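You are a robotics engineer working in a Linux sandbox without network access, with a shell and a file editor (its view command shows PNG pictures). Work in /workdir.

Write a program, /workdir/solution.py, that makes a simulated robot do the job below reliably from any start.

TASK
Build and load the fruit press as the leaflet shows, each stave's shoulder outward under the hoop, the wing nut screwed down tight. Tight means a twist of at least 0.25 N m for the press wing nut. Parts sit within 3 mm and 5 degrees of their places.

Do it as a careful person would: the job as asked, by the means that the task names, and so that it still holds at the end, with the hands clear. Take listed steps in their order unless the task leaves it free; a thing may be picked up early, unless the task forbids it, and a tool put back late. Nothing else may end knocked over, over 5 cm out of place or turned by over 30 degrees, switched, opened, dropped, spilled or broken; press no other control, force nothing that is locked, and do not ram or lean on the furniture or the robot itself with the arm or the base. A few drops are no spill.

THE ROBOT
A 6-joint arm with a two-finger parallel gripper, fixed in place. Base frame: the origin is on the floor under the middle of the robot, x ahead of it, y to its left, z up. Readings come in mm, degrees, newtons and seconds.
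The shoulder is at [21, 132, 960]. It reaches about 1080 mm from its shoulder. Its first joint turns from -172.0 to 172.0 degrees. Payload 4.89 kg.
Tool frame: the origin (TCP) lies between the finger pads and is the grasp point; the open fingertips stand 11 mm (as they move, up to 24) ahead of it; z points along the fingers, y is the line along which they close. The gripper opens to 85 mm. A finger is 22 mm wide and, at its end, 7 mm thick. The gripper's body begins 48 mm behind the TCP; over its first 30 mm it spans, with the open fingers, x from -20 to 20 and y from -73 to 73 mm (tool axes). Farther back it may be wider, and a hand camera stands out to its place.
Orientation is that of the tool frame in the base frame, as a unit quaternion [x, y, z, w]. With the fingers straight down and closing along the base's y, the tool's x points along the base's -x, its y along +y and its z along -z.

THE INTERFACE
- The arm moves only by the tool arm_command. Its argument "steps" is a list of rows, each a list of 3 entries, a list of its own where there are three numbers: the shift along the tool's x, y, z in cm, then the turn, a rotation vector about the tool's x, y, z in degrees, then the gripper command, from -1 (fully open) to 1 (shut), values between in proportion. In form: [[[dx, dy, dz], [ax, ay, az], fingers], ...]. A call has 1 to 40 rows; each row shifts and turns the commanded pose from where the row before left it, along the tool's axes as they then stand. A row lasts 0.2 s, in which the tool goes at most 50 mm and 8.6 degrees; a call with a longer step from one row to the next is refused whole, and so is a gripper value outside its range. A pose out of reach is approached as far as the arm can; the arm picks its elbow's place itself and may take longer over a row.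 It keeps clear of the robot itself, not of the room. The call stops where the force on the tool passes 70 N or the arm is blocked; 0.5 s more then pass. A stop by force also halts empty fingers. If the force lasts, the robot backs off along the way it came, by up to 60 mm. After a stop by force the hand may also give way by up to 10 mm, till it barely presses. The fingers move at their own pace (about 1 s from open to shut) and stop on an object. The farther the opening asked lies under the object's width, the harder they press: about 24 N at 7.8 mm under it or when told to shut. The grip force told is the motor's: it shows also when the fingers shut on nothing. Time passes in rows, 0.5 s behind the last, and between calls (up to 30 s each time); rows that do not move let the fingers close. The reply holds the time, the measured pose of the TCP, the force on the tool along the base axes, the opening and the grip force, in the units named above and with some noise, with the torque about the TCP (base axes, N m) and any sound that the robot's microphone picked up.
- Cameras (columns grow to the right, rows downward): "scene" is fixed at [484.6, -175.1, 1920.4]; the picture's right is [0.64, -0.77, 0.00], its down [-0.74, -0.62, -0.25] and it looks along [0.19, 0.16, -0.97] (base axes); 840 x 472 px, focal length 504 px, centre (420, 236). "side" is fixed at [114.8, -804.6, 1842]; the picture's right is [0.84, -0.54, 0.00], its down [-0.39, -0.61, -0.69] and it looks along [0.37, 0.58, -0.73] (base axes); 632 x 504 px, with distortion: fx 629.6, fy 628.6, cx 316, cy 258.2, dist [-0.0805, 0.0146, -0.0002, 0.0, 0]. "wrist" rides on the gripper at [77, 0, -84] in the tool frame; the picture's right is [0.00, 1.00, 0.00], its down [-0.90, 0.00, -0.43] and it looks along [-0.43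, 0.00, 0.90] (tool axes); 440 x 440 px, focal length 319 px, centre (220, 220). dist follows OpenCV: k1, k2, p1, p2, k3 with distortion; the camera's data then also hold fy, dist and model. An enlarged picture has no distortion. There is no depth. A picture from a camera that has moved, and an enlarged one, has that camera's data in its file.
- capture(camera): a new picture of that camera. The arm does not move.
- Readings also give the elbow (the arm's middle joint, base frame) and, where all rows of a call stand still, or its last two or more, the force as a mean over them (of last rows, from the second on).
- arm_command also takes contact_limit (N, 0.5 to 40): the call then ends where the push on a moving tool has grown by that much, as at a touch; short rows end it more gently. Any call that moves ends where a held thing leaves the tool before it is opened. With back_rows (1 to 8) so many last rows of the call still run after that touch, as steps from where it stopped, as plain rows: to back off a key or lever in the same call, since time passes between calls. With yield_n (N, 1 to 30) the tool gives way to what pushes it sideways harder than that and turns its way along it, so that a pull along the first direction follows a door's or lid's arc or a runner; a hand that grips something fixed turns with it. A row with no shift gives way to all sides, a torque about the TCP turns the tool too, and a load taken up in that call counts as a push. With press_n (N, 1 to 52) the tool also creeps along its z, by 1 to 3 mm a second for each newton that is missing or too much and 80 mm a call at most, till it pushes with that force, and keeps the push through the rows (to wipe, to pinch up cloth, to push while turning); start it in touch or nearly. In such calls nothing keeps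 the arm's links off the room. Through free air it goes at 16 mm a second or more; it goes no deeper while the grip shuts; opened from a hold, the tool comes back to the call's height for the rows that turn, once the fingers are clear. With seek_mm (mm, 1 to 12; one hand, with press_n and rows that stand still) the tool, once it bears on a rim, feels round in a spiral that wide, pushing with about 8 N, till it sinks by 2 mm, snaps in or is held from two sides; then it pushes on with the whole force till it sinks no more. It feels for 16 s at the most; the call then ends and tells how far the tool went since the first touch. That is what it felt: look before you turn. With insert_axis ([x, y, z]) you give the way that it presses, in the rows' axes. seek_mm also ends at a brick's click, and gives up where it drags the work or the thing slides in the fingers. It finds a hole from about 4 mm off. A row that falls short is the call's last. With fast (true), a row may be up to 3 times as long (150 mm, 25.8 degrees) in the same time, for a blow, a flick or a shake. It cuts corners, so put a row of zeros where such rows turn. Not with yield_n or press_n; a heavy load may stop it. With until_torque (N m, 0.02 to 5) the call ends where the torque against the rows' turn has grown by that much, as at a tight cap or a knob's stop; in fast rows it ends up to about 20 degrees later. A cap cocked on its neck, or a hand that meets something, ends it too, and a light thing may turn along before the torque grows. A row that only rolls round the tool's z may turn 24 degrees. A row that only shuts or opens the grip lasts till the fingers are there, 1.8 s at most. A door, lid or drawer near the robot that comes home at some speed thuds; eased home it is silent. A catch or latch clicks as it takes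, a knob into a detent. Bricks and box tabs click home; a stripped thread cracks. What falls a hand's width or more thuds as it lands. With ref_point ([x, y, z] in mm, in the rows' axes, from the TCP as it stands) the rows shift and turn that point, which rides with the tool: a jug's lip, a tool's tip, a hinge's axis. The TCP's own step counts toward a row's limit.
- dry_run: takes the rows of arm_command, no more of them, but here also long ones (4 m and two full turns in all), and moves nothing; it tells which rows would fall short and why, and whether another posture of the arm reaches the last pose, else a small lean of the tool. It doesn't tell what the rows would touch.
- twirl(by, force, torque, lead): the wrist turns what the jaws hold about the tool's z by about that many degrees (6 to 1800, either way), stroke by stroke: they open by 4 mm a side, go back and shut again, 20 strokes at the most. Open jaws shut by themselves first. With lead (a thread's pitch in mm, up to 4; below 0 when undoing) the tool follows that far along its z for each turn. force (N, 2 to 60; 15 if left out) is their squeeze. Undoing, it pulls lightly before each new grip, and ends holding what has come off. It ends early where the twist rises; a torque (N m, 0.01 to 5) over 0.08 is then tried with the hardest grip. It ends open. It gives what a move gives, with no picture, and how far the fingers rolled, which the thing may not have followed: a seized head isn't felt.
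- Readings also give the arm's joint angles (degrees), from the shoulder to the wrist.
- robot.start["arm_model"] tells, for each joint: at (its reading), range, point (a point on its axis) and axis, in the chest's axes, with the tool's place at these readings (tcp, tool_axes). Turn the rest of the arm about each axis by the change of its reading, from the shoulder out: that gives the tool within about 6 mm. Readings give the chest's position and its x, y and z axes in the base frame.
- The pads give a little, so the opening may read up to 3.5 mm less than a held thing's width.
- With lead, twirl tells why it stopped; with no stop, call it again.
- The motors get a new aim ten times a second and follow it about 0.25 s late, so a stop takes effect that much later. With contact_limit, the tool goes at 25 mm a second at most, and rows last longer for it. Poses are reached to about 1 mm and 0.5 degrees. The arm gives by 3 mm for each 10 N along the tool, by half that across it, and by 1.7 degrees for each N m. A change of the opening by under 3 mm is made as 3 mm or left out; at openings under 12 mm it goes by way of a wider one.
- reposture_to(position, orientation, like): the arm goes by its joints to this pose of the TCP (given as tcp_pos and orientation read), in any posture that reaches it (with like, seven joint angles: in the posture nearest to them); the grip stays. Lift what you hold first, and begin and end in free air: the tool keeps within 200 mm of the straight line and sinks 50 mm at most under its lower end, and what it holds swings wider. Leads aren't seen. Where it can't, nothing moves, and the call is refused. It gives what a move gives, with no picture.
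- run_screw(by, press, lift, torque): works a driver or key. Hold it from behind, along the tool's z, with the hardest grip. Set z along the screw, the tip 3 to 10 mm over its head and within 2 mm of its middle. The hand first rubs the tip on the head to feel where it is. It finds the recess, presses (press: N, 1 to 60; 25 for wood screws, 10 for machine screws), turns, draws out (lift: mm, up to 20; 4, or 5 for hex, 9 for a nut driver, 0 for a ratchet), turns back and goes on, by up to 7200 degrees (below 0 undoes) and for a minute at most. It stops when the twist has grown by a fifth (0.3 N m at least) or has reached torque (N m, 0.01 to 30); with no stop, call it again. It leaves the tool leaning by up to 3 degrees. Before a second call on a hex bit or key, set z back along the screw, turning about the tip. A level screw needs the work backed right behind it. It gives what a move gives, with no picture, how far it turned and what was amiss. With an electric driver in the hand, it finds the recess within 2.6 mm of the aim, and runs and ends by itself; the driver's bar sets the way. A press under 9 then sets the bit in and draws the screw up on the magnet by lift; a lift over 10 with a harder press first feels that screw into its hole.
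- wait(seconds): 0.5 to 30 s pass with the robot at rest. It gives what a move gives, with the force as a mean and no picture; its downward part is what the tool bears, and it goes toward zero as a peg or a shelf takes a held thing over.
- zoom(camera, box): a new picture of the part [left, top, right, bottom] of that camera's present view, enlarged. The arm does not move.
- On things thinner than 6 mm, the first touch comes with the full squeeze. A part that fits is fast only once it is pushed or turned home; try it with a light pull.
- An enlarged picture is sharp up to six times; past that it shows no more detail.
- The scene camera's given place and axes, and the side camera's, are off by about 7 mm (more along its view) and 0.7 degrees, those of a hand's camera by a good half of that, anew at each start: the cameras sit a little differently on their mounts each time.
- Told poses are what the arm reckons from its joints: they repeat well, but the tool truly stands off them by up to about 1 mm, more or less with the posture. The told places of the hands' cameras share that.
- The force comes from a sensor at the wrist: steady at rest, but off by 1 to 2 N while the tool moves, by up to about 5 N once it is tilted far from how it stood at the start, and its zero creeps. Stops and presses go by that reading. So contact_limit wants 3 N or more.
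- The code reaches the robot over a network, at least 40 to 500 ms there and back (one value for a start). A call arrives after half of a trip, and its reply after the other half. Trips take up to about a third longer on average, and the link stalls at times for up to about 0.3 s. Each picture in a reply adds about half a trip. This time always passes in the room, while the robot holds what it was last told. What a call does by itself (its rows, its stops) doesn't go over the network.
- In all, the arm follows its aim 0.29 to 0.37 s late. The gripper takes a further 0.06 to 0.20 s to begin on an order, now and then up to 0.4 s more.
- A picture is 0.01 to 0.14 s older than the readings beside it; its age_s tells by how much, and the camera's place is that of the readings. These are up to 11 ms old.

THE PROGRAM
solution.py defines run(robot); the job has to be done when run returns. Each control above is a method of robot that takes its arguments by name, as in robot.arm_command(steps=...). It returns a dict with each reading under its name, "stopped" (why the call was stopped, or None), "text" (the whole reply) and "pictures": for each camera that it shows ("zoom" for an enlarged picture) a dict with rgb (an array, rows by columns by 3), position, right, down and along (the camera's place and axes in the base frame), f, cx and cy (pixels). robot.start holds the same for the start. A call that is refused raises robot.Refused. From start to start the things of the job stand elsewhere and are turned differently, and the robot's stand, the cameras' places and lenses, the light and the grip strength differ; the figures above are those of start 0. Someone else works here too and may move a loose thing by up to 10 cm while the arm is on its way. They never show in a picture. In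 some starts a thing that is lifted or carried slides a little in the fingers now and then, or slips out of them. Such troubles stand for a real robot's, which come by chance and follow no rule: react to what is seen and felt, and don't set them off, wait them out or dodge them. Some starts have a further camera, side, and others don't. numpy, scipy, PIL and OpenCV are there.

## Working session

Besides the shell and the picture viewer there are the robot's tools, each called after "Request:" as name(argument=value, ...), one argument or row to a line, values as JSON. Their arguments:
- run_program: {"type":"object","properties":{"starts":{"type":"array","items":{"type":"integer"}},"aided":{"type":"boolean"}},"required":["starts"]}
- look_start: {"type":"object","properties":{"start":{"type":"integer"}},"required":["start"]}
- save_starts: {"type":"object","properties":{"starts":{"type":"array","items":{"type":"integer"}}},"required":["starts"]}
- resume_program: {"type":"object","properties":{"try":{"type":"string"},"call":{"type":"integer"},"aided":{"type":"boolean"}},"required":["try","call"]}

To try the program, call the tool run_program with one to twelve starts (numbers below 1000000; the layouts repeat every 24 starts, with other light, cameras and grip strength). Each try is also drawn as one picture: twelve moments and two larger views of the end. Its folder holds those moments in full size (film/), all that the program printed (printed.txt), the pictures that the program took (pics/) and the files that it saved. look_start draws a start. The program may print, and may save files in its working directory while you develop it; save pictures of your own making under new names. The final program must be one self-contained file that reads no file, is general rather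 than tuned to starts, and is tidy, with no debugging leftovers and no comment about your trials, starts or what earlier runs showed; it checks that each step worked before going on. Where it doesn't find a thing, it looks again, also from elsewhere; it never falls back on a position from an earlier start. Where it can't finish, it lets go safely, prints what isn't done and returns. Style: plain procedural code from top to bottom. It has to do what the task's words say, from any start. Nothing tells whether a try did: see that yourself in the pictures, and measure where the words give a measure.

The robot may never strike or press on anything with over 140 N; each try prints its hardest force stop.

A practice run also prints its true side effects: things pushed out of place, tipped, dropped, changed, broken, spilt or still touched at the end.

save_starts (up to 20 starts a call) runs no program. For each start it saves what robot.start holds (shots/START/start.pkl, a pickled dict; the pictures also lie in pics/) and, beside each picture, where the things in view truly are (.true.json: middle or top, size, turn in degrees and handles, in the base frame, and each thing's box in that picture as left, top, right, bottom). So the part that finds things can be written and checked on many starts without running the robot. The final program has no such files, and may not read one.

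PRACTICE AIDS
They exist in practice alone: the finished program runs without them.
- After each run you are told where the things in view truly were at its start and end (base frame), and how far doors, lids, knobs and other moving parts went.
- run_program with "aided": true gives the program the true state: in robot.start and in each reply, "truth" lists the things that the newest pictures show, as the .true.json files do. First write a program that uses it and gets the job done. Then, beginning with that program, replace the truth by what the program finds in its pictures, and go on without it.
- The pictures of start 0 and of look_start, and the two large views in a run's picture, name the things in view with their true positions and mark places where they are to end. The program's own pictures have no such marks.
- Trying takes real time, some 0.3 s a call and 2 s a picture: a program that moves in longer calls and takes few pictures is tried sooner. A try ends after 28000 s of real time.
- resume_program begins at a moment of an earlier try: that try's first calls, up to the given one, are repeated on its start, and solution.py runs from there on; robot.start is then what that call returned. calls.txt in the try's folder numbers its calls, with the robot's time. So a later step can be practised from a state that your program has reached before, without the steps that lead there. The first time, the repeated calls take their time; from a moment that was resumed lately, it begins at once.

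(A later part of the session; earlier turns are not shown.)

```bash
cd /workdir; ls; wc -l src/*.py; cat src/a_head.py src/b_shapes.py src/c_arm.py
```

```text
build.sh
dev
lf
lg
lib0.py
ll
lr
m0.png
m1.png
mont.py
pics
runs
shots
solution.py
src
start0
   151 src/a_head.py
   121 src/b_shapes.py
   134 src/c_arm.py
    81 src/d_cam.py
   131 src/e_fit.py
   347 src/f_find.py
   417 src/g_plan.py
   150 src/h_look.py
   600 src/i_steps.py
  2132 total
"""Builds and loads the fruit press in the order of its leaflet.

The wrist camera surveys the table and is calibrated on the press base. Every part is
then looked at again, gripped, measured in the hand, set down by touch and checked.
Lengths are in mm and angles in degrees; a pose is a 4 x 4 matrix in the robot's base frame,
turned so that x points at the table.
"""
import itertools
from collections import Counter

import cv2
import numpy as np
from scipy import ndimage
from scipy.spatial import ConvexHull, KDTree
from scipy.spatial.transform import Rotation

ORIGIN = np.zeros(3)
UP = np.array([0.0, 0.0, 1.0])

# The press. Its frame lies on the basket floor, at the spindle, with x along the rib.
FLOOR_OVER_TABLE = 42.0
POCKET_DEPTH = 16.0
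SPINDLE_TOP = 136.0
SHOULDER = 78.0
THREAD_LEAD_IN = 5.0

# The leaflet's steps: the kind of part, how deep it sinks in, and each place and turn in the press's frame.
STEPS = {
    "the pulp bundles": ("pulp bundle", POCKET_DEPTH, [((0, 29.5, 0), 90), ((0, -29.5, 0), 270)]),
    "the boards": ("board", 0, [((0, 31, 62), 90), ((0, -31, 62), 270)]),
    "the staves": ("stave", POCKET_DEPTH, [((64 * np.cos(np.radians(yaw)), 64 * np.sin(np.radians(yaw)), 0), yaw)
                                           for yaw in range(18, 360, 36)]),
    "the hoop": ("hoop", 25, [((0, 0, SHOULDER), 90)]),
    "the lower blocks": ("block", 0, [((21, 0, 76), 90), ((-21, 0, 76), 90)]),
    "the upper blocks": ("block", 0, [((0, 21, 98), 0), ((0, -21, 98), 0)]),
    "the wing nut": ("wing nut", THREAD_LEAD_IN, [((0, 0, SPINDLE_TOP - THREAD_LEAD_IN), 0)]),
}

# Groups of kinds: those that are never moved, that look alike, and that may stand in numbers.
FIXTURES = ("base", "spindle", "leaflet", "rack")
HALF_MOONS = ("pulp bundle", "board")
CROWD = ("pulp bundle", "stave", "block", "wing nut")

# The pitch and roll in which things may rest on the table.
UPRIGHT = [(0, 0)]
NUT_ON_SIDE = 113
LYING = {"pulp bundle": [(90, 0), (-90, 0)], "board": [(0, 0), (90, 0), (-90, 0)],
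         "stave": [(90, 0), (-90, 0), (0, 90)], "wing nut": [(0, 180), (0, NUT_ON_SIDE)]}

# The arm swings to its right as far as the robot's mast, and farther with its elbow under the mast's head.
MAST_SWING, MAST_SLOPE, MAST_HEAD = 107.0, 0.14, 1330.0
# The cosines of the angles by which the wrist may fold back on the forearm, and the hand turn toward it.
MOST_FOLD, MOST_TUCK = -0.69, -0.8
NEAREST_WRIST = 200.0  # to the shoulder

# The wrist camera in the tool frame.
CAMERA_PLACE = np.array([77.0, 0.0, -83.0])
CAMERA_AXES = np.array([[0.0, 1.0, 0.0], [-0.9027, 0.0, -0.4303], [-0.4303, 0.0, 0.9027]])
CAMERA_TILT = 25.5
CAMERA_FOCAL = 318.9
CAMERA_SIZE = 440

# How far a fit may move a pose, along and round its three axes.
MOUNT_SPREAD = (4.0, 4.0, 7.0, 0.5, 0.5, 0.5)
STANDING = (8.0, 8.0, 0.02, 0.01, 0.01, 30.0)
STACKED = (4.0, 4.0, 0.5, 0.5, 0.5, 6.0)
POCKETED = (0.3, 0.3, 6.0, 1.0, 1.0, 1.0)
SEATED = (0.3, 0.3, 0.3, 1.0, 1.0, 1.0)
TUMBLED = (15.0, 15.0, 15.0, 20.0, 20.0, 20.0)

# Colours against the table's: log(R/G), log(B/G) and the range of the log of the brightness.
COLOURS = {"table": [(0.0, 0.0, -0.42, 0.2)], "dark": [(0.02, 0.01, -9.0, -0.62)],
           "white": [(0.05, -0.05, 0.1, 9.0)], "red": [(0.58, -0.02, -9.0, 9.0)],
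           "pale": [(0.11, -0.18, -0.9, 9.0), (0.18, -0.27, 0.0, 9.0)],
           "oak": [(0.28, -0.37, -9.0, 0.1)], "brown": [(0.29, -0.2, -9.0, -0.15)]}
WOODS = ("pale", "oak", "brown")
# The colours that a known thing of a colour accounts for, where that is more than its own.
ACCOUNTS_FOR = {"oak": ("oak", "brown"), "white": ("white", "pale", "red", "brown"), "steel": ("dark",)}

CELL = 4.0  # of the grid in which things are sought
FARTHEST = 1130.0  # from the robot, for a part
FULLY_OPEN = 85.0
RELEASE = 7.0  # by which the fingers open to let go
MOST_LEAN = 60.7  # of the fingers from straight down
LEAST_GAP = 0.4  # for the hand in the press
ROOM_TO_TAKE = 2.5  # for the hand on the table
TOUCH = 6.0  # N
TIGHT = 0.4  # N m
STROKE_START, STROKE_END = -130.0, 130.0  # the last joint's angles in turning the nut
FEELERS = ((0, 0), (0, 0), (2, 0), (-2, 0), (0, 1.6), (0, -1.6))  # shifts that are tried to find a seat


# ---------------------------------------------------------------- poses

def pose_from(rotation, place=ORIGIN):
    result = np.eye(4)
    result[:3, :3], result[:3, 3] = rotation.as_matrix(), place
    return result


def pose(place=ORIGIN, yaw=0.0, pitch=0.0, roll=0.0):
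    return pose_from(Rotation.from_euler("ZYX", [yaw, pitch, roll], degrees=True), place)


def tool_pose(place, yaw=0.0, lean=0.0):
    """Fingers down; yaw points away from the camera, and the fingers lean that way."""
    return pose(place, yaw, 180.0 - lean)


def inverse(frame):
    return np.linalg.inv(frame)


def apply(frame, points):
    return np.asarray(points, float) @ frame[:3, :3].T + frame[:3, 3]


def shifted(frame, shift):
    result = frame.copy()
    result[:3, 3] += shift
    return result


def nudged(frame, change):
    """The frame moved along and turned about its own axes by six numbers."""
    return frame @ pose_from(Rotation.from_rotvec(change[3:], degrees=True), change[:3])


def turn_between(first, second):
    return Rotation.from_matrix(first[:3, :3].T @ second[:3, :3]).as_rotvec(degrees=True)


def blend(first, second, share):
    result = nudged(first, np.r_[0, 0, 0, share * turn_between(first, second)])
    return shifted(result, share * (second[:3, 3] - first[:3, 3]))


def heading(vector):
    return float(np.degrees(np.arctan2(vector[1], vector[0])))


def direction(angle):
    return np.array([np.cos(np.radians(angle)), np.sin(np.radians(angle)), 0.0])


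def wrapped(angle, period=360.0):
    return (angle + period / 2) % period - period / 2


def norm(vectors):
    return np.sqrt(np.einsum("...i,...i", vectors, vectors))


# ---------------------------------------------------------------- shapes

def prism(outline, *heights):
    return np.array([(x, y, z) for z in heights for x, y in outline], float)


def oblong(left, right, half):
    return [(x, y) for x in (left, right) for y in (-half, half)]


def arc(radius, first=0.0, last=360.0, count=25, middle=0.0):
    return [(middle + radius * direction(angle)[0], radius * direction(angle)[1])
            for angle in np.linspace(first, last, count)]


def half_moon(radius, gap, middle, *heights):
    """A disc's part beyond a chord; the origin lies that middle's way from the disc's centre."""
    angle = np.degrees(np.arccos(gap / radius))
    return prism(arc(radius, -angle, angle, 13, -middle), *heights)


def ball(radius, middle):
    return np.vstack([prism(arc(radius * direction(angle)[0], count=13), radius * direction(angle)[1])
                      for angle in range(-75, 76, 30)]) + middle


def surface_points(pieces, spacing):
    points = []
    for piece in pieces:
        for a, b, c in piece[ConvexHull(piece).simplices]:
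            count = int(np.ceil(max(norm([b - a, c - b, a - c])) / spacing))
            i, j = np.triu_indices(count + 1)
            points.append(a + np.outer(i, b - a) / count + np.outer(count - j, c - a) / count)
    points = np.vstack(pieces + points)
    return points[np.unique(np.round(points / (0.7 * spacing)), axis=0, return_index=True)[1]]


def outside(planes, points):
    """About how far points lie outside the convex pieces with these faces; below zero within them."""
    return np.min([(points @ plane[:, :3].T + plane[:, 3]).max(1) for plane in planes], axis=0)


def shape(colour, count, pieces, turns=(), spacing=4.0):
    """A kind of thing: convex pieces that stand on z = 0, and the turns that leave it looking the same."""
    corners = np.vstack(pieces)
    middle = (corners.min(0) + corners.max(0)) / 2
    surface = surface_points(pieces, spacing)
    chance = np.random.default_rng(0)
    cloud = chance.uniform(corners.min(0) - 10, corners.max(0) + 10, (6000, 3))
    planes = [ConvexHull(piece).equations for piece in pieces]
    depth = outside(planes, cloud)
    return {"colour": colour, "count": count, "pieces": pieces, "corners": corners, "middle": middle,
            "radius": norm(corners - middle).max(), "surface": surface, "spacing": spacing, "planes": planes,
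            "inner": cloud[depth < 0][:50], "shell": cloud[(depth > 4) & (depth < 10) & (cloud[:, 2] > 0)][:70],
            "twins": [pose(middle, *turn) @ pose(-middle) for turn in ((0, 0, 0), *turns)]}


FLIP = [(0, 0, 180)]
TONGUE = oblong(-6.7, 1.4, 14.8) + [(2.7, -7.5), (3.1, 0), (2.7, 7.5)]
SHAPES = {
    "base": shape("red", 1, [prism(arc(95, count=49), 28, 52), prism(arc(80.5, count=11), 52, 58),
                             prism(oblong(-122, -121, 8.5) + oblong(-91, -90, 16.5), 33, 42)]
                  + [apply(pose(yaw=angle), piece) for angle in (0, 120, 240)
                     for piece in (prism(oblong(70, 114, 12), 0, 7), prism(oblong(66, 86, 10), 7, 28))],
                  spacing=5),
    "spindle": shape("steel", 1, [prism(arc(7, count=13), 0, SPINDLE_TOP)], spacing=3),
    "leaflet": shape("white", 1, [np.vstack([prism(oblong(0, 8, 210), 0), prism(oblong(160, 168, 210), 248)])],
                     spacing=8),
    "rack": shape("brown", 1, [prism(oblong(-53, 53, 116), 0, 24)], spacing=5),
    "pulp bundle": shape("pale", 2, [np.vstack([half_moon(47.3, 10.3, 29.5, 0, 60),
                                                half_moon(50, 9, 29.5, 8, 52)])], FLIP),
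    "board": shape("pale", 2, [half_moon(53, 8.6, 31, 1, 13)], FLIP),
    "stave": shape("oak", 10, [
        np.vstack([prism(oblong(-5.3, 5.3, 13.4), 0), prism(oblong(-6.7, 6.7, 14.8), 1, SHOULDER)]),
        np.vstack([prism(TONGUE, SHOULDER, 95.6), prism(oblong(-6.7, -3, 14.8), 103.0)])]),
    "hoop": shape("dark", 1, [prism(arc(68.4, angle, angle + 15, 2) + arc(72.4, angle, angle + 15, 2), 0, 18)
                              for angle in range(0, 360, 15)]
                  + [prism(oblong(71 * side, 94 * side, 7), 0, 18) for side in (-1, 1)], FLIP),
    "block": shape("brown", 4, [prism(oblong(-38.6, 38.6, 10.7), 0.3, 21.7)], [(0, 0, 90), (0, 0, 180), (0, 0, 270)]),
    "wing nut": shape("red", 1, [prism(arc(30), 0, 7.5), prism(arc(18.1), 7.5, 36),
                                 ball(9.3, (-54, 0, 27.5)), ball(9.3, (54, 0, 27.5))]
                      + [np.vstack([prism(arc(6, count=13, middle=22), 0),
                                    prism(arc(6, count=13, middle=27.5), end)])[:, ::-1] for end in (-54, 54)]),
}


def base_edges():
    """Points on the edges of the base's bright top faces, each with the way that leads off its face."""
    edges = [(89.5 * way + 52 * UP, -way) for way in map(direction, range(0, 360, 4))]
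    for angle in range(18, 360, 36):
        out, along = direction(angle), direction(angle + 90)
        for apothem, side, spread in ((76.6, 1, 1.5), (71.3, -1, 1), (56.7, 1, 1), (52.4, -1, 1)):
            edges += [(apothem * out + spread * step * along + 58 * UP, side * out) for step in range(-12, 13, 4)]
        edges += [(step * out + 15.25 * side * along + 58 * UP, -side * along)
                  for step in range(60, 70, 3) for side in (-1, 1)]
    edges += [(np.array([step * end, 5.5 * side, 50]), np.array([0, side, 0]))
              for step in range(15, 46, 3) for end in (-1, 1) for side in (-1, 1)]
    edges += [(5 * way + (FLOOR_OVER_TABLE + SPINDLE_TOP) * UP, way) for way in map(direction, range(0, 360, 10))]
    return np.array(edges).transpose(1, 0, 2)


BASE_EDGES = base_edges()


def hand_boxes(width):
    """The gripper and its camera at an opening, as the low and high corners of boxes in the tool frame."""
    tip, half = fingertip(width), width / 2
    finger = [((-11, half, tip - 38), (11, half + 7, tip)),
              ((-11, half + 7, tip - 38), (11, half + 14, tip - 12)),
              ((-14, half, -48), (14, min(half + 32, 74), tip - 35)),
              ((-19.5, half - 4, -48), (19.5, half + 16, tip - 39))]
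    other = [((x, -far, z), (wide, -near, deep)) for (x, near, z), (wide, far, deep) in finger]
    body = [((-20, -62 - width / 7, -84), (20, 62 + width / 7, -48)), ((-39, -39, -200), (39, 39, -80)),
            ((-58, -18, -115), (-37, 18, -77)), ((37, -14, -115), (102, 14, -76))]
    return np.array(finger + other + body, float)


def box_corners(box):
    return np.array(list(itertools.product(*box.T)))


# ---------------------------------------------------------------- the arm

def measure_arm(start):
    """Link lengths from the arm model that the robot reports."""
    model = start["arm_model"]
    point, across = np.array(model["point"]), np.array(model["axis"][1])

    def span(first, second):
        step = point[second] - point[first]
        return norm(step - across * (step @ across))

    return {"axis": point[0] + start["chest position"], "upper": span(1, 3), "fore": span(3, 4),
            "wrist": span(4, 6) ** 2 - ((point[6] - point[5]) @ model["axis"][6]) ** 2,
            "side": (point[6] - point[0]) @ across,
            "hand": (model["tcp"] - point[5]) @ model["axis"][6], "roll": model["range"][6][1], "front": 0.0}


def posture(arm, tool):
    """Where the arm's joints lie for a tool pose, the last joint's angle, and how it stands to its limits."""
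    along = tool[:3, 2]
    knuckle = tool[:3, 3] - arm["hand"] * along
    offset = knuckle - arm["axis"]
    swing = heading(offset) - np.degrees(np.arcsin(min(1.0, arm["side"] / norm(offset[:2]))))
    across = direction(swing + 90)
    out = np.cross(along, across)
    out /= norm(out)
    wrist = knuckle - np.sqrt(arm["wrist"]) * out
    reach = wrist - arm["side"] * across - arm["axis"]
    length = norm(reach)
    foot = (length ** 2 + arm["upper"] ** 2 - arm["fore"] ** 2) / (2 * length)
    rise = np.sqrt(max(0.0, arm["upper"] ** 2 - foot ** 2))
    elbow = arm["axis"] + (foot * reach + rise * np.cross(reach, across)) / length
    roll = np.degrees(np.arctan2(along @ np.cross(tool[:3, 0], out), -tool[:3, 0] @ out))
    limit = MAST_SWING + MAST_SLOPE * max(0.0, MAST_HEAD - elbow[2])
    return {"joints": np.array([elbow, arm["axis"] + reach, wrist, knuckle]), "roll": roll,
            "spare": arm["upper"] + arm["fore"] - length, "swing": wrapped(swing - arm["front"]) + limit,
            "folded": length < NEAREST_WRIST or (wrist - elbow) @ out < MOST_FOLD * arm["fore"],
            "tucked": along @ across < MOST_TUCK}


def reachable(arm, tool, spare=4.0):
    stance = posture(arm, tool)
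    return (stance["spare"] > spare and stance["swing"] > 0 and abs(stance["roll"]) < arm["roll"] - 3
            and not stance["folded"] and not stance["tucked"])


def grip_command(width):
    return float(np.clip(1 - 2 * width / FULLY_OPEN, -1, 1))


def fingertip(width):
    """How far the fingertips stand ahead of the TCP at an opening."""
    return np.sqrt(57.5 ** 2 - (width / 2 - 5.5) ** 2) - 33


def take_reading(job, reply):
    job["tool"] = job["frame"] @ pose_from(Rotation.from_quat(reply["orientation"]), reply["tcp_pos"])
    job["width"] = reply["grip_width"]
    job["twist"] = reply["wrist_torque"][2]
    return reply


def turn_frame(job, angle):
    """Turns the frame that the program works in about the robot's middle."""
    turn = pose(yaw=-angle)
    for name in ("frame", "tool", "aim"):
        job[name] = turn @ job[name]
    job["arm"].update(axis=apply(turn, job["arm"]["axis"]), front=job["arm"]["front"] - angle)
    return turn


def move(job, path, step=45.0, **options):
    """Leads the tool through a list of poses. False where it touched something or fell short."""
    stops = [job["aim"]]
    for goal in path:
        start = stops[-1]
        count = int(np.ceil(max(norm(goal[:3, 3] - start[:3, 3]) / step, norm(turn_between(start, goal)) / 8, 1)))
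        stops += [blend(start, goal, (k + 1) / count) for k in range(count)]
    stops.append(stops[-1])
    for first in range(0, len(stops) - 1, 40):
        part = stops[first:first + 41]
        rows = [[((inverse(a) @ b)[:3, 3] / 10).tolist(), turn_between(a, b).tolist(),
                 grip_command(job["opening"])] for a, b in zip(part, part[1:])]
        reply = take_reading(job, job["robot"].arm_command(steps=rows, **options))
        if reply["stopped"] or "out of reach" in reply["text"]:
            if "left the tool" in reply["text"]:
                set_grip(job, 0)
            job["aim"] = job["tool"]
            return False
        job["aim"] = part[-1]
    if not options:
        gap = norm(job["tool"][:3, 3] - job["aim"][:3, 3])
        job["aim"] = blend(job["aim"], job["tool"], 1.0 if gap > 3 else 0.3)
    return True


def set_grip(job, opening):
    job["opening"] = opening
    rows = [[[0, 0, 0], [0, 0, 0], grip_command(opening)]] * 2
    take_reading(job, job["robot"].arm_command(steps=rows))


def swing_path(arm, start, goal):
    """Poses from one place in free air to another, turning the way that the last joint allows."""
    ends = [frame[:3, 3] - arm["axis"] for frame in (start, goal)]
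    rolls = [posture(arm, frame)["roll"] for frame in (start, goal)]
    swings = [heading(end) for end in ends]
    plain = [pose(yaw=-swing) @ nudged(frame, [0, 0, 0, 0, 0, -roll])
             for frame, swing, roll in zip((start, goal), swings, rolls)]
    count = int(max(norm(ends[1] - ends[0]) / 42, abs(rolls[1] - rolls[0] - swings[1] + swings[0]) / 7)) + 1
    path = []
    for share in np.arange(1, count) / count:
        swing, roll, radius, height = np.array([1 - share, share]) @ [
            [swing, roll, norm(end[:2]), end[2]] for swing, roll, end in zip(swings, rolls, ends)]
        frame = nudged(pose(yaw=swing) @ blend(*plain, share), [0, 0, 0, 0, 0, roll])
        frame[:3, 3] = arm["axis"] + radius * direction(swing) + height * UP
        path.append(drawn_in(arm, frame))
    return path + [goal]


def drawn_in(arm, tool, spare=4.0):
    """The pose, pulled toward the robot or away from its body as far as it takes to be within reach."""
    while True:
        stance, outward = posture(arm, tool), heading(tool[:3, 3] - arm["axis"])
        if stance["spare"] < spare:
            tool = shifted(tool, (stance["spare"] - spare - 0.5) * direction(outward))
        elif stance["folded"]:
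            tool = shifted(tool, 4 * direction(outward))
        elif stance["swing"] < 0:
            tool = shifted(tool, 4 * direction(outward + 90))
        else:
            return tool
```

```bash
cd /workdir; cat src/g_plan.py
```

```text
# ---------------------------------------------------------------- planning grips

def grip_at(point, width, yaw=90, cost=0.0, lean=135, pitch=0, roll=0, give=None, span=None):
    """A family of grips: the point between the pads, the width there and how far the hand may lean.

    yaw, pitch and roll turn the pads. With give, the fingers shut from a wider span and move the thing by that.
    """
    return {"pads": pose(point, 0, pitch, roll), "width": width, "yaw": yaw, "cost": cost, "lean": lean,
            "give": pose() if give is None else give, "span": span or width}


# The hoop is held by a lug with the fingers' edges braced against its ring, or else it may swing down.
GRIPS = {
    "pulp bundle": [grip_at((-0.3, side * 22, 56), 39.7, lean=30) for side in (-1, 1)]
    + [grip_at((-2.2, side * 30, 56), 37.2, cost=4, lean=15) for side in (-1, 1)]
    + [grip_at((0, 0, 48), 41)]
    + [grip_at((x, 0, 30), 61, 0, cost=9, lean=180, roll=90) for x in (-16, 0, 16)],
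    "board": [grip_at((-0.7, side * 22, 12), 43.2, lean=30) for side in (-1, 1)]
    + [grip_at((-2.1, side * 31, 12), 40.4, cost=4, lean=15) for side in (-1, 1)]
    + [grip_at((0, 0, 12), 44.4)]
    + [grip_at((x, y, 7), 14, 0, cost=9, lean=180, roll=90) for x, y in ((17, 0), (-17, 0), (-10, 25), (-10, -25))],
    "stave": [grip_at((-1.8, 0, 92), 10, lean=15), grip_at((-1.8, 0, 94.5), 10, cost=0.5)]
    + [grip_at((-1.8, 0, 94.5), 10, cost=4 + twist / 6, lean=60, give=pose(yaw=side * twist), span=span)
       for side in (-1, 1) for twist, span in ((15, 16.7), (30, 23), (45, 28.4))]
    + [grip_at((-2, 0, 90), 29.6, 0, cost=3)]
    + [grip_at((0, 0, height), width, yaw, cost=4 + abs(height - 58) / 14)
       for yaw, width in ((90, 13.4), (0, 29.6)) for height in (8, 24, 40, 58, 72)],
    "hoop": [grip_at((side * radius, 0, 12), 16, 0, lean=0, pitch=side * pitch, give=pose((-1.4 * side, 0, 0)), span=42)
             for side in (-1, 1) for radius, pitch in ((82.1, 0), (83.9, 15), (84.6, 30))]
    + [grip_at((side * 85, 0, 12), 16, 0, cost=7, lean=45) for side in (-1, 1)]
    + [grip_at(70.4 * direction(yaw) + 17 * UP, 4.6, yaw + 90, cost=7, lean=45)
       for yaw in range(0, 360, 15) if yaw % 180],
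    "block": [grip_at((offset, 0, 22), 22, 0, cost=abs(offset) / 15) for offset in (-28, -22, 0, 22, 28)]
    + [grip_at((side * offset, 0, 22), 22, 0, cost=5, lean=15) for side in (-1, 1) for offset in (16, 18, 20, 24, 26)]
    + [grip_at((side * offset, 0, 26.5), 22, 0, cost=9, lean=15) for side in (-1, 1) for offset in (12, 18, 21, 24, 27)]
    + [grip_at((0, 0, 22), 78, cost=6, lean=60)],
    "wing nut": [grip_at((0, 0, 22), 36, 0, lean=180)]
    + [grip_at((0, 0, 22), 36, yaw, cost=2, lean=30) for yaw in (-30, 30)]
    + [grip_at((0, y, 18), 36, 0, cost=9, lean=180, roll=90) for y in (-15, 15)]
    + [grip_at((0, 0, 3), 60, cost=10, lean=180)]
    + [grip_at((side * 54, 0, 27), 18, yaw, cost=12, lean=60) for side in (-1, 1) for yaw in (-30, 0, 30)],
}


def obstacles(job, *ignored):
    return np.vstack([points_of(thing) for thing in job["things"] if not any(thing is other for other in ignored)])


def around(points, place, radius):
    return points[norm(points[:, :2] - place[:2]) < radius]


def clearance(job, tool, width, points, held=None):
    """The least gap, up to 25 mm, that the hand, the wrist and a held thing leave to the points and the table."""
    boxes = hand_boxes(width)
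    slack = np.repeat([0.0, 4.0], [8, len(boxes) - 8])
    lowest = tool[2, 3] + np.minimum(boxes[:, 0] * tool[2, :3], boxes[:, 1] * tool[2, :3]).sum(1)
    gaps = [25.0, (lowest[8:] - job["table"]).min() - 8]
    local = apply(inverse(tool), points)
    near = local[np.all((local > boxes[:, 0].min(0) - 25) & (local < boxes[:, 1].max(0) + 25), axis=1)]
    if len(near):
        gaps.append((norm(np.maximum(np.maximum(boxes[:, :1] - near, near - boxes[:, 1:]), 0)).min(1) - slack).min())
    joints = np.vstack([posture(job["arm"], tool)["joints"], apply(tool, (0, 0, -170))])
    high = points[points[:, 2] > joints[:, 2].min() - 95][::2]
    gaps.append(joints[:, 2].min() - job["table"] - 80)
    for a, b in zip(joints, joints[1:]) if len(high) else ():
        share = np.clip((high - a) @ (b - a) / norm(b - a) ** 2, 0, 1)
        gaps.append(norm(high - a - np.outer(share, b - a)).min() - 70)
    if held:
        kind = SHAPES[held["kind"]]
        near = apply(held["grip"], local)
        near = near[np.all(abs(near - kind["middle"]) < np.ptp(kind["corners"], axis=0) / 2 + 25, axis=1)]
        if len(near):
            gaps.append(outside(kind["planes"], near).min())
    return min(gaps)


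def lowest_finger(tool, width):
    return min(apply(tool, box_corners(box))[:, 2].min() for box in hand_boxes(width)[:8])


def way_out(tool):
    """The steepest way up that leads along the pads."""
    way = UP - tool[:3, 1] * tool[2, 1]
    return way / norm(way)


def way_back(tool):
    """The level shift that draws leaning fingers out from under a thing."""
    return -55 * direction(heading(tool[:3, 2]))


def column(job, tool, heights):
    return [drawn_in(job["arm"], shifted(tool, height * way_out(tool))) for height in heights]


def fits_hand(thing, tool, span):
    """Whether a thing keeps off the palm, and is no wider than a span between the pads."""
    aside, across, ahead = apply(inverse(tool), points_of(thing)).T
    too_wide = (abs(aside) < 9) & (ahead < fingertip(span) - 2) & (abs(abs(across) - span / 2 - 14) < 10)
    return not np.any(too_wide | (abs(aside) < 22) & (ahead < -28))


def grips_for(job, thing):
    """The ways to take a thing as it lies, cheapest first; "grip" is the tool's pose in the thing's frame."""
    grips = []
    for family, side in itertools.product(GRIPS[thing["kind"]], (0, 180)):
        width, span, pads = family["width"], family["span"], thing["pose"] @ family["pads"] @ family["give"]
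        twists = family["give"][0, 0] < 1
        for lean in range(-family["lean"], family["lean"] + 1, 15) if stands(thing) or not twists else ():
            tool = pads @ tool_pose(ORIGIN, family["yaw"] + side, lean)
            tool = tool @ pose((11 - fingertip(width)) * UP)
            if lean_of(tool) > MOST_LEAN or abs(tool[2, 1]) > 0.6:
                continue
            lift = max(0.0, job["table"] + 1.5 - lowest_finger(tool, width))
            tool = shifted(tool, lift * way_out(tool))
            if lift < 13 and fits_hand(thing, tool, span):
                unseen = max(0.0, -apply(inverse(tool), middle_of(thing))[0] - 45)
                misses = sum(norm(tool[:3, 3] - place) < 10 for place in thing.get("missed", ()))
                grips.append({"kind": thing["kind"], "tool": tool,
                              "cost": family["cost"] + lean_cost(tool) + unseen / 30 + 4 * misses,
                              "grip": family["pads"] @ inverse(pads) @ tool,
                              "width": width, "span": span, "rough": family["cost"] > 6})
    return sorted(grips, key=lambda grip: grip["cost"])


def lean_of(tool):
    return np.degrees(np.arccos(np.clip(-tool[2, 2], -1, 1)))


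def lean_cost(tool):
    return (lean_of(tool) / 15) ** 1.5 / 2


def room_to_take(job, grip, points):
    """The gap that the hand has in coming down for a grip, and the best opening for that."""
    tool = grip["tool"]
    if not reachable(job["arm"], shifted(tool, 30 * UP)):
        return 0.0, 0.0
    rooms = [(min(clearance(job, tool, opening, points), (opening - grip["span"]) / 2), opening)
             for opening in np.minimum(grip["span"] + np.array([22, 14, 9, 6, 4]), FULLY_OPEN)]
    room, opening = max(rooms, key=lambda one: (one[0] > LEAST_GAP, one[0] - 0.15 * one[1]))
    for frame in column(job, tool, (20, 45, 80)):
        if room > 0:
            room = min(room, clearance(job, frame, opening, points))
    return room, opening


def room_to_set(job, goal, grip, points):
    """The gap that the hand has when it lets a thing go at a goal, and leaves."""
    tool = goal["pose"] @ grip["grip"]
    if lean_of(tool) > (2.5 if goal["threaded"] else MOST_LEAN) or grip["rough"] and "place" in goal:
        return 0.0
    shifts = [ORIGIN, 20 * UP, 50 * UP] + [way_back(tool)] * goal["tilted"]
    if lowest_finger(tool, grip["width"]) < job["table"] + 1:
        return 0.0
    if not all(reachable(job["arm"], shifted(tool, shift)) for shift in (ORIGIN, shifts[-1], 110 * UP)):
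        return 0.0
    return min(clearance(job, shifted(tool, shift), grip["width"] + RELEASE, points) for shift in shifts)


def make_goal(frame, cost, **more):
    """A pose to set a thing in. It sinks in there by entry, and waits for that at door's way from it.

    facing is a further cost, by the way that the hand's camera faces.
    """
    return {"pose": frame, "cost": cost, "entry": 0.0, "door": ORIGIN, "facing": ORIGIN,
            "threaded": False, "tilted": False, **more}


def plan_move(job, thing, goals, *ignored, grips=None):
    """The cheapest grip that takes a thing and sets it at one of the goals, or None."""
    points, best = obstacles(job, thing, *ignored), None
    nearby = around(points, middle_of(thing), 400)
    scenes = [around(points, goal["pose"][:3, 3], 400) for goal in goals]
    least = min((goal["cost"] - norm(goal["facing"]) for goal in goals), default=0)
    for grip in (grips or grips_for(job, thing)) if goals else ():
        if best and grip["cost"] + least + 1.5 >= best["total"]:
            break
        room, opening = room_to_take(job, grip, nearby)
        for goal, scene in zip(goals, scenes) if room > (LEAST_GAP if in_press(job, thing) else ROOM_TO_TAKE) else ():
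            tool = goal["pose"] @ grip["grip"]
            turn = abs(posture(job["arm"], tool)["roll"] - posture(job["arm"], grip["tool"])["roll"])
            total = grip["cost"] + 12 / room + turn / 300
            total += goal["cost"] + lean_cost(tool) + tool[:3, 0] @ goal["facing"]
            if not best or total + 0.4 < best["total"]:
                gap = room_to_set(job, goal, grip, scene)
                if gap > LEAST_GAP and (not best or total + 4 / gap < best["total"]):
                    best = dict(grip, opening=opening, goal=goal, total=total + 4 / gap)
    return best


def free_spots(job, thing, attitude):
    """Goals on the bare table where a thing would rest in an attitude, clear of all else and within easy reach."""
    kind, spots = SHAPES[thing["kind"]], job["bare"][::7]
    reach = norm(spots - job["arm"]["axis"][:2])
    spots = spots[on_table(job, spots, 70) & (reach > 480) & (reach < 820)]
    resting = let_down(job, thing["kind"], shifted(attitude, -attitude[:3, 3]))
    resting[:2, 3] -= apply(resting, kind["middle"])[:2]
    others = obstacles(job, thing)[::9, :2]
    room = np.array([norm(others - spot).min() for spot in spots]) - norm(apply(resting, kind["corners"])[:, :2]).max()
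    away = norm(spots - middle_of(thing)[:2])
    costs = away / 150 + 200 / np.clip(room, 1, 80) + 2 * ~on_table(job, spots, 130)
    costs += 9 * (away < 90) * (stands(thing) == stands({"pose": resting}))
    goals = []
    while len(goals) < 32 and costs.min() < 20:
        spot, cost = spots[costs.argmin()], costs.min()
        goals += [make_goal(pose((*spot, 0), yaw) @ resting, cost) for yaw in range(0, 360, 45)]
        costs[norm(spots - spot) < 60] = 99
    return goals


def room_to_drag(job, tool, shift, points):
    frames = column(job, tool, (60, 30)) + [shifted(tool, share * shift) for share in (0, 0.3, 0.6, 1, 1.25)]
    return all(reachable(job["arm"], frame) and clearance(job, frame, 0, points) > 3 for frame in frames)


def plan_drag(job, thing):
    """Where to press the shut fingers on a fallen thing, and the shift that draws it into the open; or None."""
    points, own = around(obstacles(job, thing), middle_of(thing), 400), points_of(thing)
    if own[:, 2].min() > job["table"] + 10 or stands(thing) and np.ptp(own[:, 2]) > 50:
        return None
    solid, outlines, best, most = KDTree(points), KDTree(points[:, :2]), None, -np.inf
    least = min(3.0, solid.query(own)[0].min()) - 0.5
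    shifts = [length * direction(angle) for length in (50, 90) for angle in range(0, 360, 10)]
    shifts = [shift for shift in shifts if on_table(job, middle_of(thing) + shift, 60)
              and all(solid.query(own[::3] + share * shift)[0].min() > least for share in (0.1, 0.25, 0.5, 0.75, 1))]
    rooms = [np.mean(np.minimum(outlines.query((own[::9] + shift)[:, :2])[0], 80)) for shift in shifts]
    axis = thing["pose"][:3, np.ptp(SHAPES[thing["kind"]]["corners"], axis=0).argmax()]
    for offset, yaw, lean in itertools.product((0, -14, 14, -28, 28), range(0, 360, 30), (0, 20)):
        place = middle_of(thing) + offset * axis
        place[2] = around(own, place, 10)[:, 2].max(initial=job["table"])
        tool = tool_pose(place, yaw, lean) @ pose(-fingertip(0) * UP)
        for index in np.argsort(rooms)[::-1][:8]:
            merit = rooms[index] - abs(offset) / 2 - lean / 4
            if merit > most and room_to_drag(job, tool, shifts[index], points):
                best, most = (tool, shifts[index]), merit
    return best


def tipping_attitude(grip, lean):
    """How a hand with a lean holds a thing nearest to upright; None where it would fall back from there."""
    kind, way = SHAPES[grip["kind"]], direction(heading(grip["grip"][:3, 2]))
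    attitude = pose_from(Rotation.from_rotvec(max(0, lean_of(grip["grip"]) - lean) * np.cross(UP, way), degrees=True))
    corners = apply(attitude, kind["corners"])
    overhang = (apply(attitude, kind["surface"].mean(0)) - corners[corners[:, 2].argmin()]) @ way
    return attitude if overhang < 3 and attitude[2, 2] > 0.25 else None


def plan_righting(job, thing, *ignored):
    """A plan that turns a fallen thing squarely over an edge, so far that it tips upright when let go; or None."""
    points = around(obstacles(job, thing, *ignored), middle_of(thing), 400)
    grips = [grip for grip in grips_for(job, thing) if abs(grip["grip"][1, 2]) < 0.1 or grip["kind"] == "wing nut"]
    for lean, grip in itertools.product((59, 48, 37), grips):
        attitude = tipping_attitude(grip, lean)
        if attitude is not None and room_to_take(job, grip, points)[0] > LEAST_GAP:
            goals = [dict(goal, tilted=True) for goal in free_spots(job, thing, attitude)]
            if plan := plan_move(job, thing, goals, *ignored, grips=[grip]):
                return plan
    return None


# ---------------------------------------------------------------- planning paths

def travel(job, goal):
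    """Moves the hand to a pose in free air, over all that stands between."""
    points, held = obstacles(job), job["held"]
    width = job["width"] if held else max(job["width"], job["opening"])
    lowest = max(job["aim"][2, 3], goal[2, 3])
    if norm(goal[:2, 3] - job["aim"][:2, 3]) > 60:
        lowest = max(lowest, job["table"] + 145)
    for height in lowest + np.arange(0, 300, 20):
        out, back = ([drawn_in(job["arm"], shifted(end, lift * UP)) for lift in np.linspace(0, height - end[2, 3], 4)]
                     for end in (job["aim"], goal))
        across = swing_path(job["arm"], out[-1], back[-1])
        if all(clearance(job, frame, width, points, held) > 16 for frame in across[:-1]):
            break
    out, back = (way[1:] + way[-1:] if way[-1][2, 3] - way[0][2, 3] > 3 else [] for way in (out, back))
    return move(job, out + across + back[::-1] + [goal])


def look_from(job, target, side, distance, slant=CAMERA_TILT):
    """Takes the camera to where it sees a target from that side of the line from the robot."""
    radial = heading(target - job["arm"]["axis"])
    eye = target + distance * (np.cos(np.radians(slant)) * UP - np.sin(np.radians(slant)) * direction(radial + side))
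    while True:
        sight = target - eye
        tool = tool_pose(ORIGIN, heading(sight), np.degrees(np.arctan2(norm(sight[:2]), -sight[2])) - CAMERA_TILT)
        tool[:3, 3] = eye - apply(tool, CAMERA_PLACE)
        pull = drawn_in(job["arm"], tool, 8)[:3, 3] - tool[:3, 3]
        if norm(pull):
            eye = eye + 10 * pull / norm(pull)
        elif job["things"] and clearance(job, tool, FULLY_OPEN, obstacles(job)) < 20:
            eye = eye + 10 * UP
        else:
            break
    job["opening"] = job["opening"] if job["held"] else FULLY_OPEN
    return travel(job, tool)


def open_way(job, start, goal):
    """Points along a way for the held thing that keeps off other things and, the more when high, the table's edges."""
    cell, low, held = 10.0, job["bare"].min(0) - 60, job["held"]
    places = low + cell * np.stack(np.indices(((job["bare"].max(0) + 60 - low) // cell).astype(int)), axis=-1)
    heights, points = np.zeros(places.shape[:2]), obstacles(job)

    def index(place):
        return tuple(np.clip(np.round((place[..., :2] - low) / cell).astype(int), 0, np.array(heights.shape) - 1).T)

    def widened(radius):
        span = np.arange(-(radius // cell), radius // cell + 1) * cell
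        return ndimage.maximum_filter(heights, footprint=np.hypot(*np.meshgrid(span, span)) <= radius)

    np.maximum.at(heights, index(points), points[:, 2] - job["table"])
    half_size = norm(SHAPES[held["kind"]]["corners"][:, :2]).max()
    lift = np.maximum(widened(half_size + 22), widened(75) - held["grip"][2, 3] - 25)
    edge = (places @ job["edges"][:, :2].T + job["edges"][:, 2]).max(-1)
    costs = 1 + ndimage.gaussian_filter(lift, 1) / 20 * np.maximum(1, 6 + edge / 42)
    costs += widened(70) / 150 + np.maximum(0, edge / 60 + 2) ** 2
    costs += np.maximum(0, abs(norm(places - job["arm"]["axis"][:2]) - 660) - 220) / 10
    steps = np.array([(i, j) for i in (-1, 0, 1) for j in (-1, 0, 1) if i or j])
    total = np.full(costs.shape, np.inf)
    for _ in range(sum(costs.shape)):
        total[index(goal)] = 0
        options = np.array([np.roll(total, -step, (0, 1)) + np.hypot(*step) * costs for step in steps])
        total = options.min(0)
    way = [index(start)]
    while way[-1] != index(goal):
        way.append(tuple((way[-1] + steps[options[:, *way[-1]].argmin()]) % costs.shape))
    way = ndimage.gaussian_filter1d(places[tuple(np.transpose(way))], 1.5, axis=0, mode="nearest")
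    return np.vstack([start[:2], way[2:-2], goal[:2]])


def poses_along(kind, way, start, goal, turn, delay):
    """A thing's poses along a way, at the height of the start; it turns by an angle on the middle stretch."""
    marks = np.r_[0, np.cumsum(norm(np.diff(way, axis=0)))]
    first, last = max(min(40, marks[-1] / 3), delay * marks[-1]), marks[-1] - min(45, marks[-1] / 3)
    unturned = pose(yaw=-turn) @ goal
    count = int(max((last - first) / 20, np.hypot(turn, norm(turn_between(start, unturned))) / 7)) + 2
    stations = np.r_[np.linspace(0, first, int(first / 15) + 2)[:-1], np.linspace(first, last, count),
                     np.linspace(last, marks[-1], 6)[1:]]
    frames = []
    for mark in stations:
        share = np.clip((mark - first) / max(last - first, 1e-6), 0, 1)
        frame = pose(yaw=share * turn) @ blend(start, unturned, share)
        middle = [np.interp(mark, marks, way[:, 0]), np.interp(mark, marks, way[:, 1]), apply(start, kind["middle"])[2]]
        frames.append(shifted(frame, middle - apply(frame, kind["middle"])))
    return frames, np.clip(np.minimum(stations, marks[-1] - stations) / 3, 2, 15)


def lowest_safe(job, tool, margin, points):
    """How high the tool has to be for the hand and the held thing to keep a margin from the points."""
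    held = job["held"]
    corners = apply(tool @ inverse(held["grip"]), SHAPES[held["kind"]]["corners"])
    hanging = tool[2, 3] - min(corners[:, 2].min(), lowest_finger(tool, job["width"]))
    points = around(points, tool[:3, 3], 330)
    height = around(points, tool[:3, 3], 200)[:, 2].max(initial=job["table"]) + hanging + 25
    while height > job["table"] + hanging:
        gap = clearance(job, shifted(tool, (height - tool[2, 3]) * UP), job["width"], points, held) - margin
        if gap < 0:
            return height + 3
        height -= max(3, gap)
    return job["table"] + hanging


def slide_out(job):
    """Slides the held thing out from under or beside whatever would catch it as it is lifted."""
    tool, points = job["aim"], around(obstacles(job), job["aim"][:3, 3], 300)

    def gap(shifts):
        return min(clearance(job, shifted(tool, shift), job["width"], points, job["held"]) for shift in shifts)

    def gap_above(shift):
        return gap(shift + height * UP for height in (6, 14, 24, 36))

    least = min(2.0, gap([ORIGIN]) - 0.5)
    for length in (12, 24, 40) if gap_above(ORIGIN) < 2 else ():
        shifts = [length * direction(angle) + UP for angle in range(0, 360, 20)]
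        shifts = [shift for shift in shifts if reachable(job["arm"], shifted(tool, shift))
                  and gap(share * shift for share in (0.25, 0.5, 0.75, 1)) > least]
        if shifts and gap_above(best := max(shifts, key=gap_above)) > 4:
            move(job, [shifted(tool, best)], step=4, contact_limit=TOUCH)
            break


def carry(job, goal):
    """Carries the held thing to a pose, low and round what stands about.

    The hoop, which may swing down, goes higher and by touch; so by touch does what comes out of the press.
    """
    held, kind, points = job["held"], SHAPES[job["held"]["kind"]], obstacles(job)
    start, end = job["aim"] @ inverse(held["grip"]), apply(goal, kind["middle"])
    way = open_way(job, apply(start, kind["middle"]), end)
    change = Rotation.from_matrix(goal[:3, :3] @ start[:3, :3].T).as_quat()
    turn = wrapped(2 * heading(change[[3, 2]]))
    for angle, delay in itertools.product((turn, turn - np.copysign(360, turn)), (0, 0.3, 0.55)):
        frames, margins = poses_along(kind, way, start, goal, angle, delay)
        tools = [frame @ held["grip"] for frame in frames]
        if all(reachable(job["arm"], tool, 1) and tool[2, 2] < -0.4 for tool in tools):
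            break
    else:
        return move(job, column(job, job["aim"], (5, 20, 50)), step=25) and travel(job, goal @ held["grip"])
    heights = np.array([lowest_safe(job, tool, margin, points) for tool, margin in zip(tools, margins)]) + 7
    heights += 2.5 * margins * (held["kind"] == "hoop")
    heights[:3] = np.maximum(heights[:3], job["aim"][2, 3] + 6)
    heights[-6:] = np.maximum(heights[-6:], (goal @ held["grip"])[2, 3])
    heights = ndimage.grey_closing(ndimage.maximum_filter1d(heights, 3), 5)
    path = [drawn_in(job["arm"], shifted(tool, (height - tool[2, 3]) * UP), 1) for tool, height in zip(tools, heights)]
    limit = TOUCH + 1 if held["kind"] == "hoop" else 2.5 * TOUCH if over_press(job, start[:3, 3]) else None
    guard = {"contact_limit": limit} if limit else {}
    if move(job, column(job, job["aim"], [4]) + path[:-4], step=21, **guard):
        return move(job, path[-4:] + [goal @ held["grip"]], step=10, contact_limit=TOUCH)
    passed = np.argmin([norm(tool[:3, 3] - job["tool"][:3, 3]) for tool in path])
    move(job, path[:passed][:-4:-1], step=10, contact_limit=2 * TOUCH)
    return False
```

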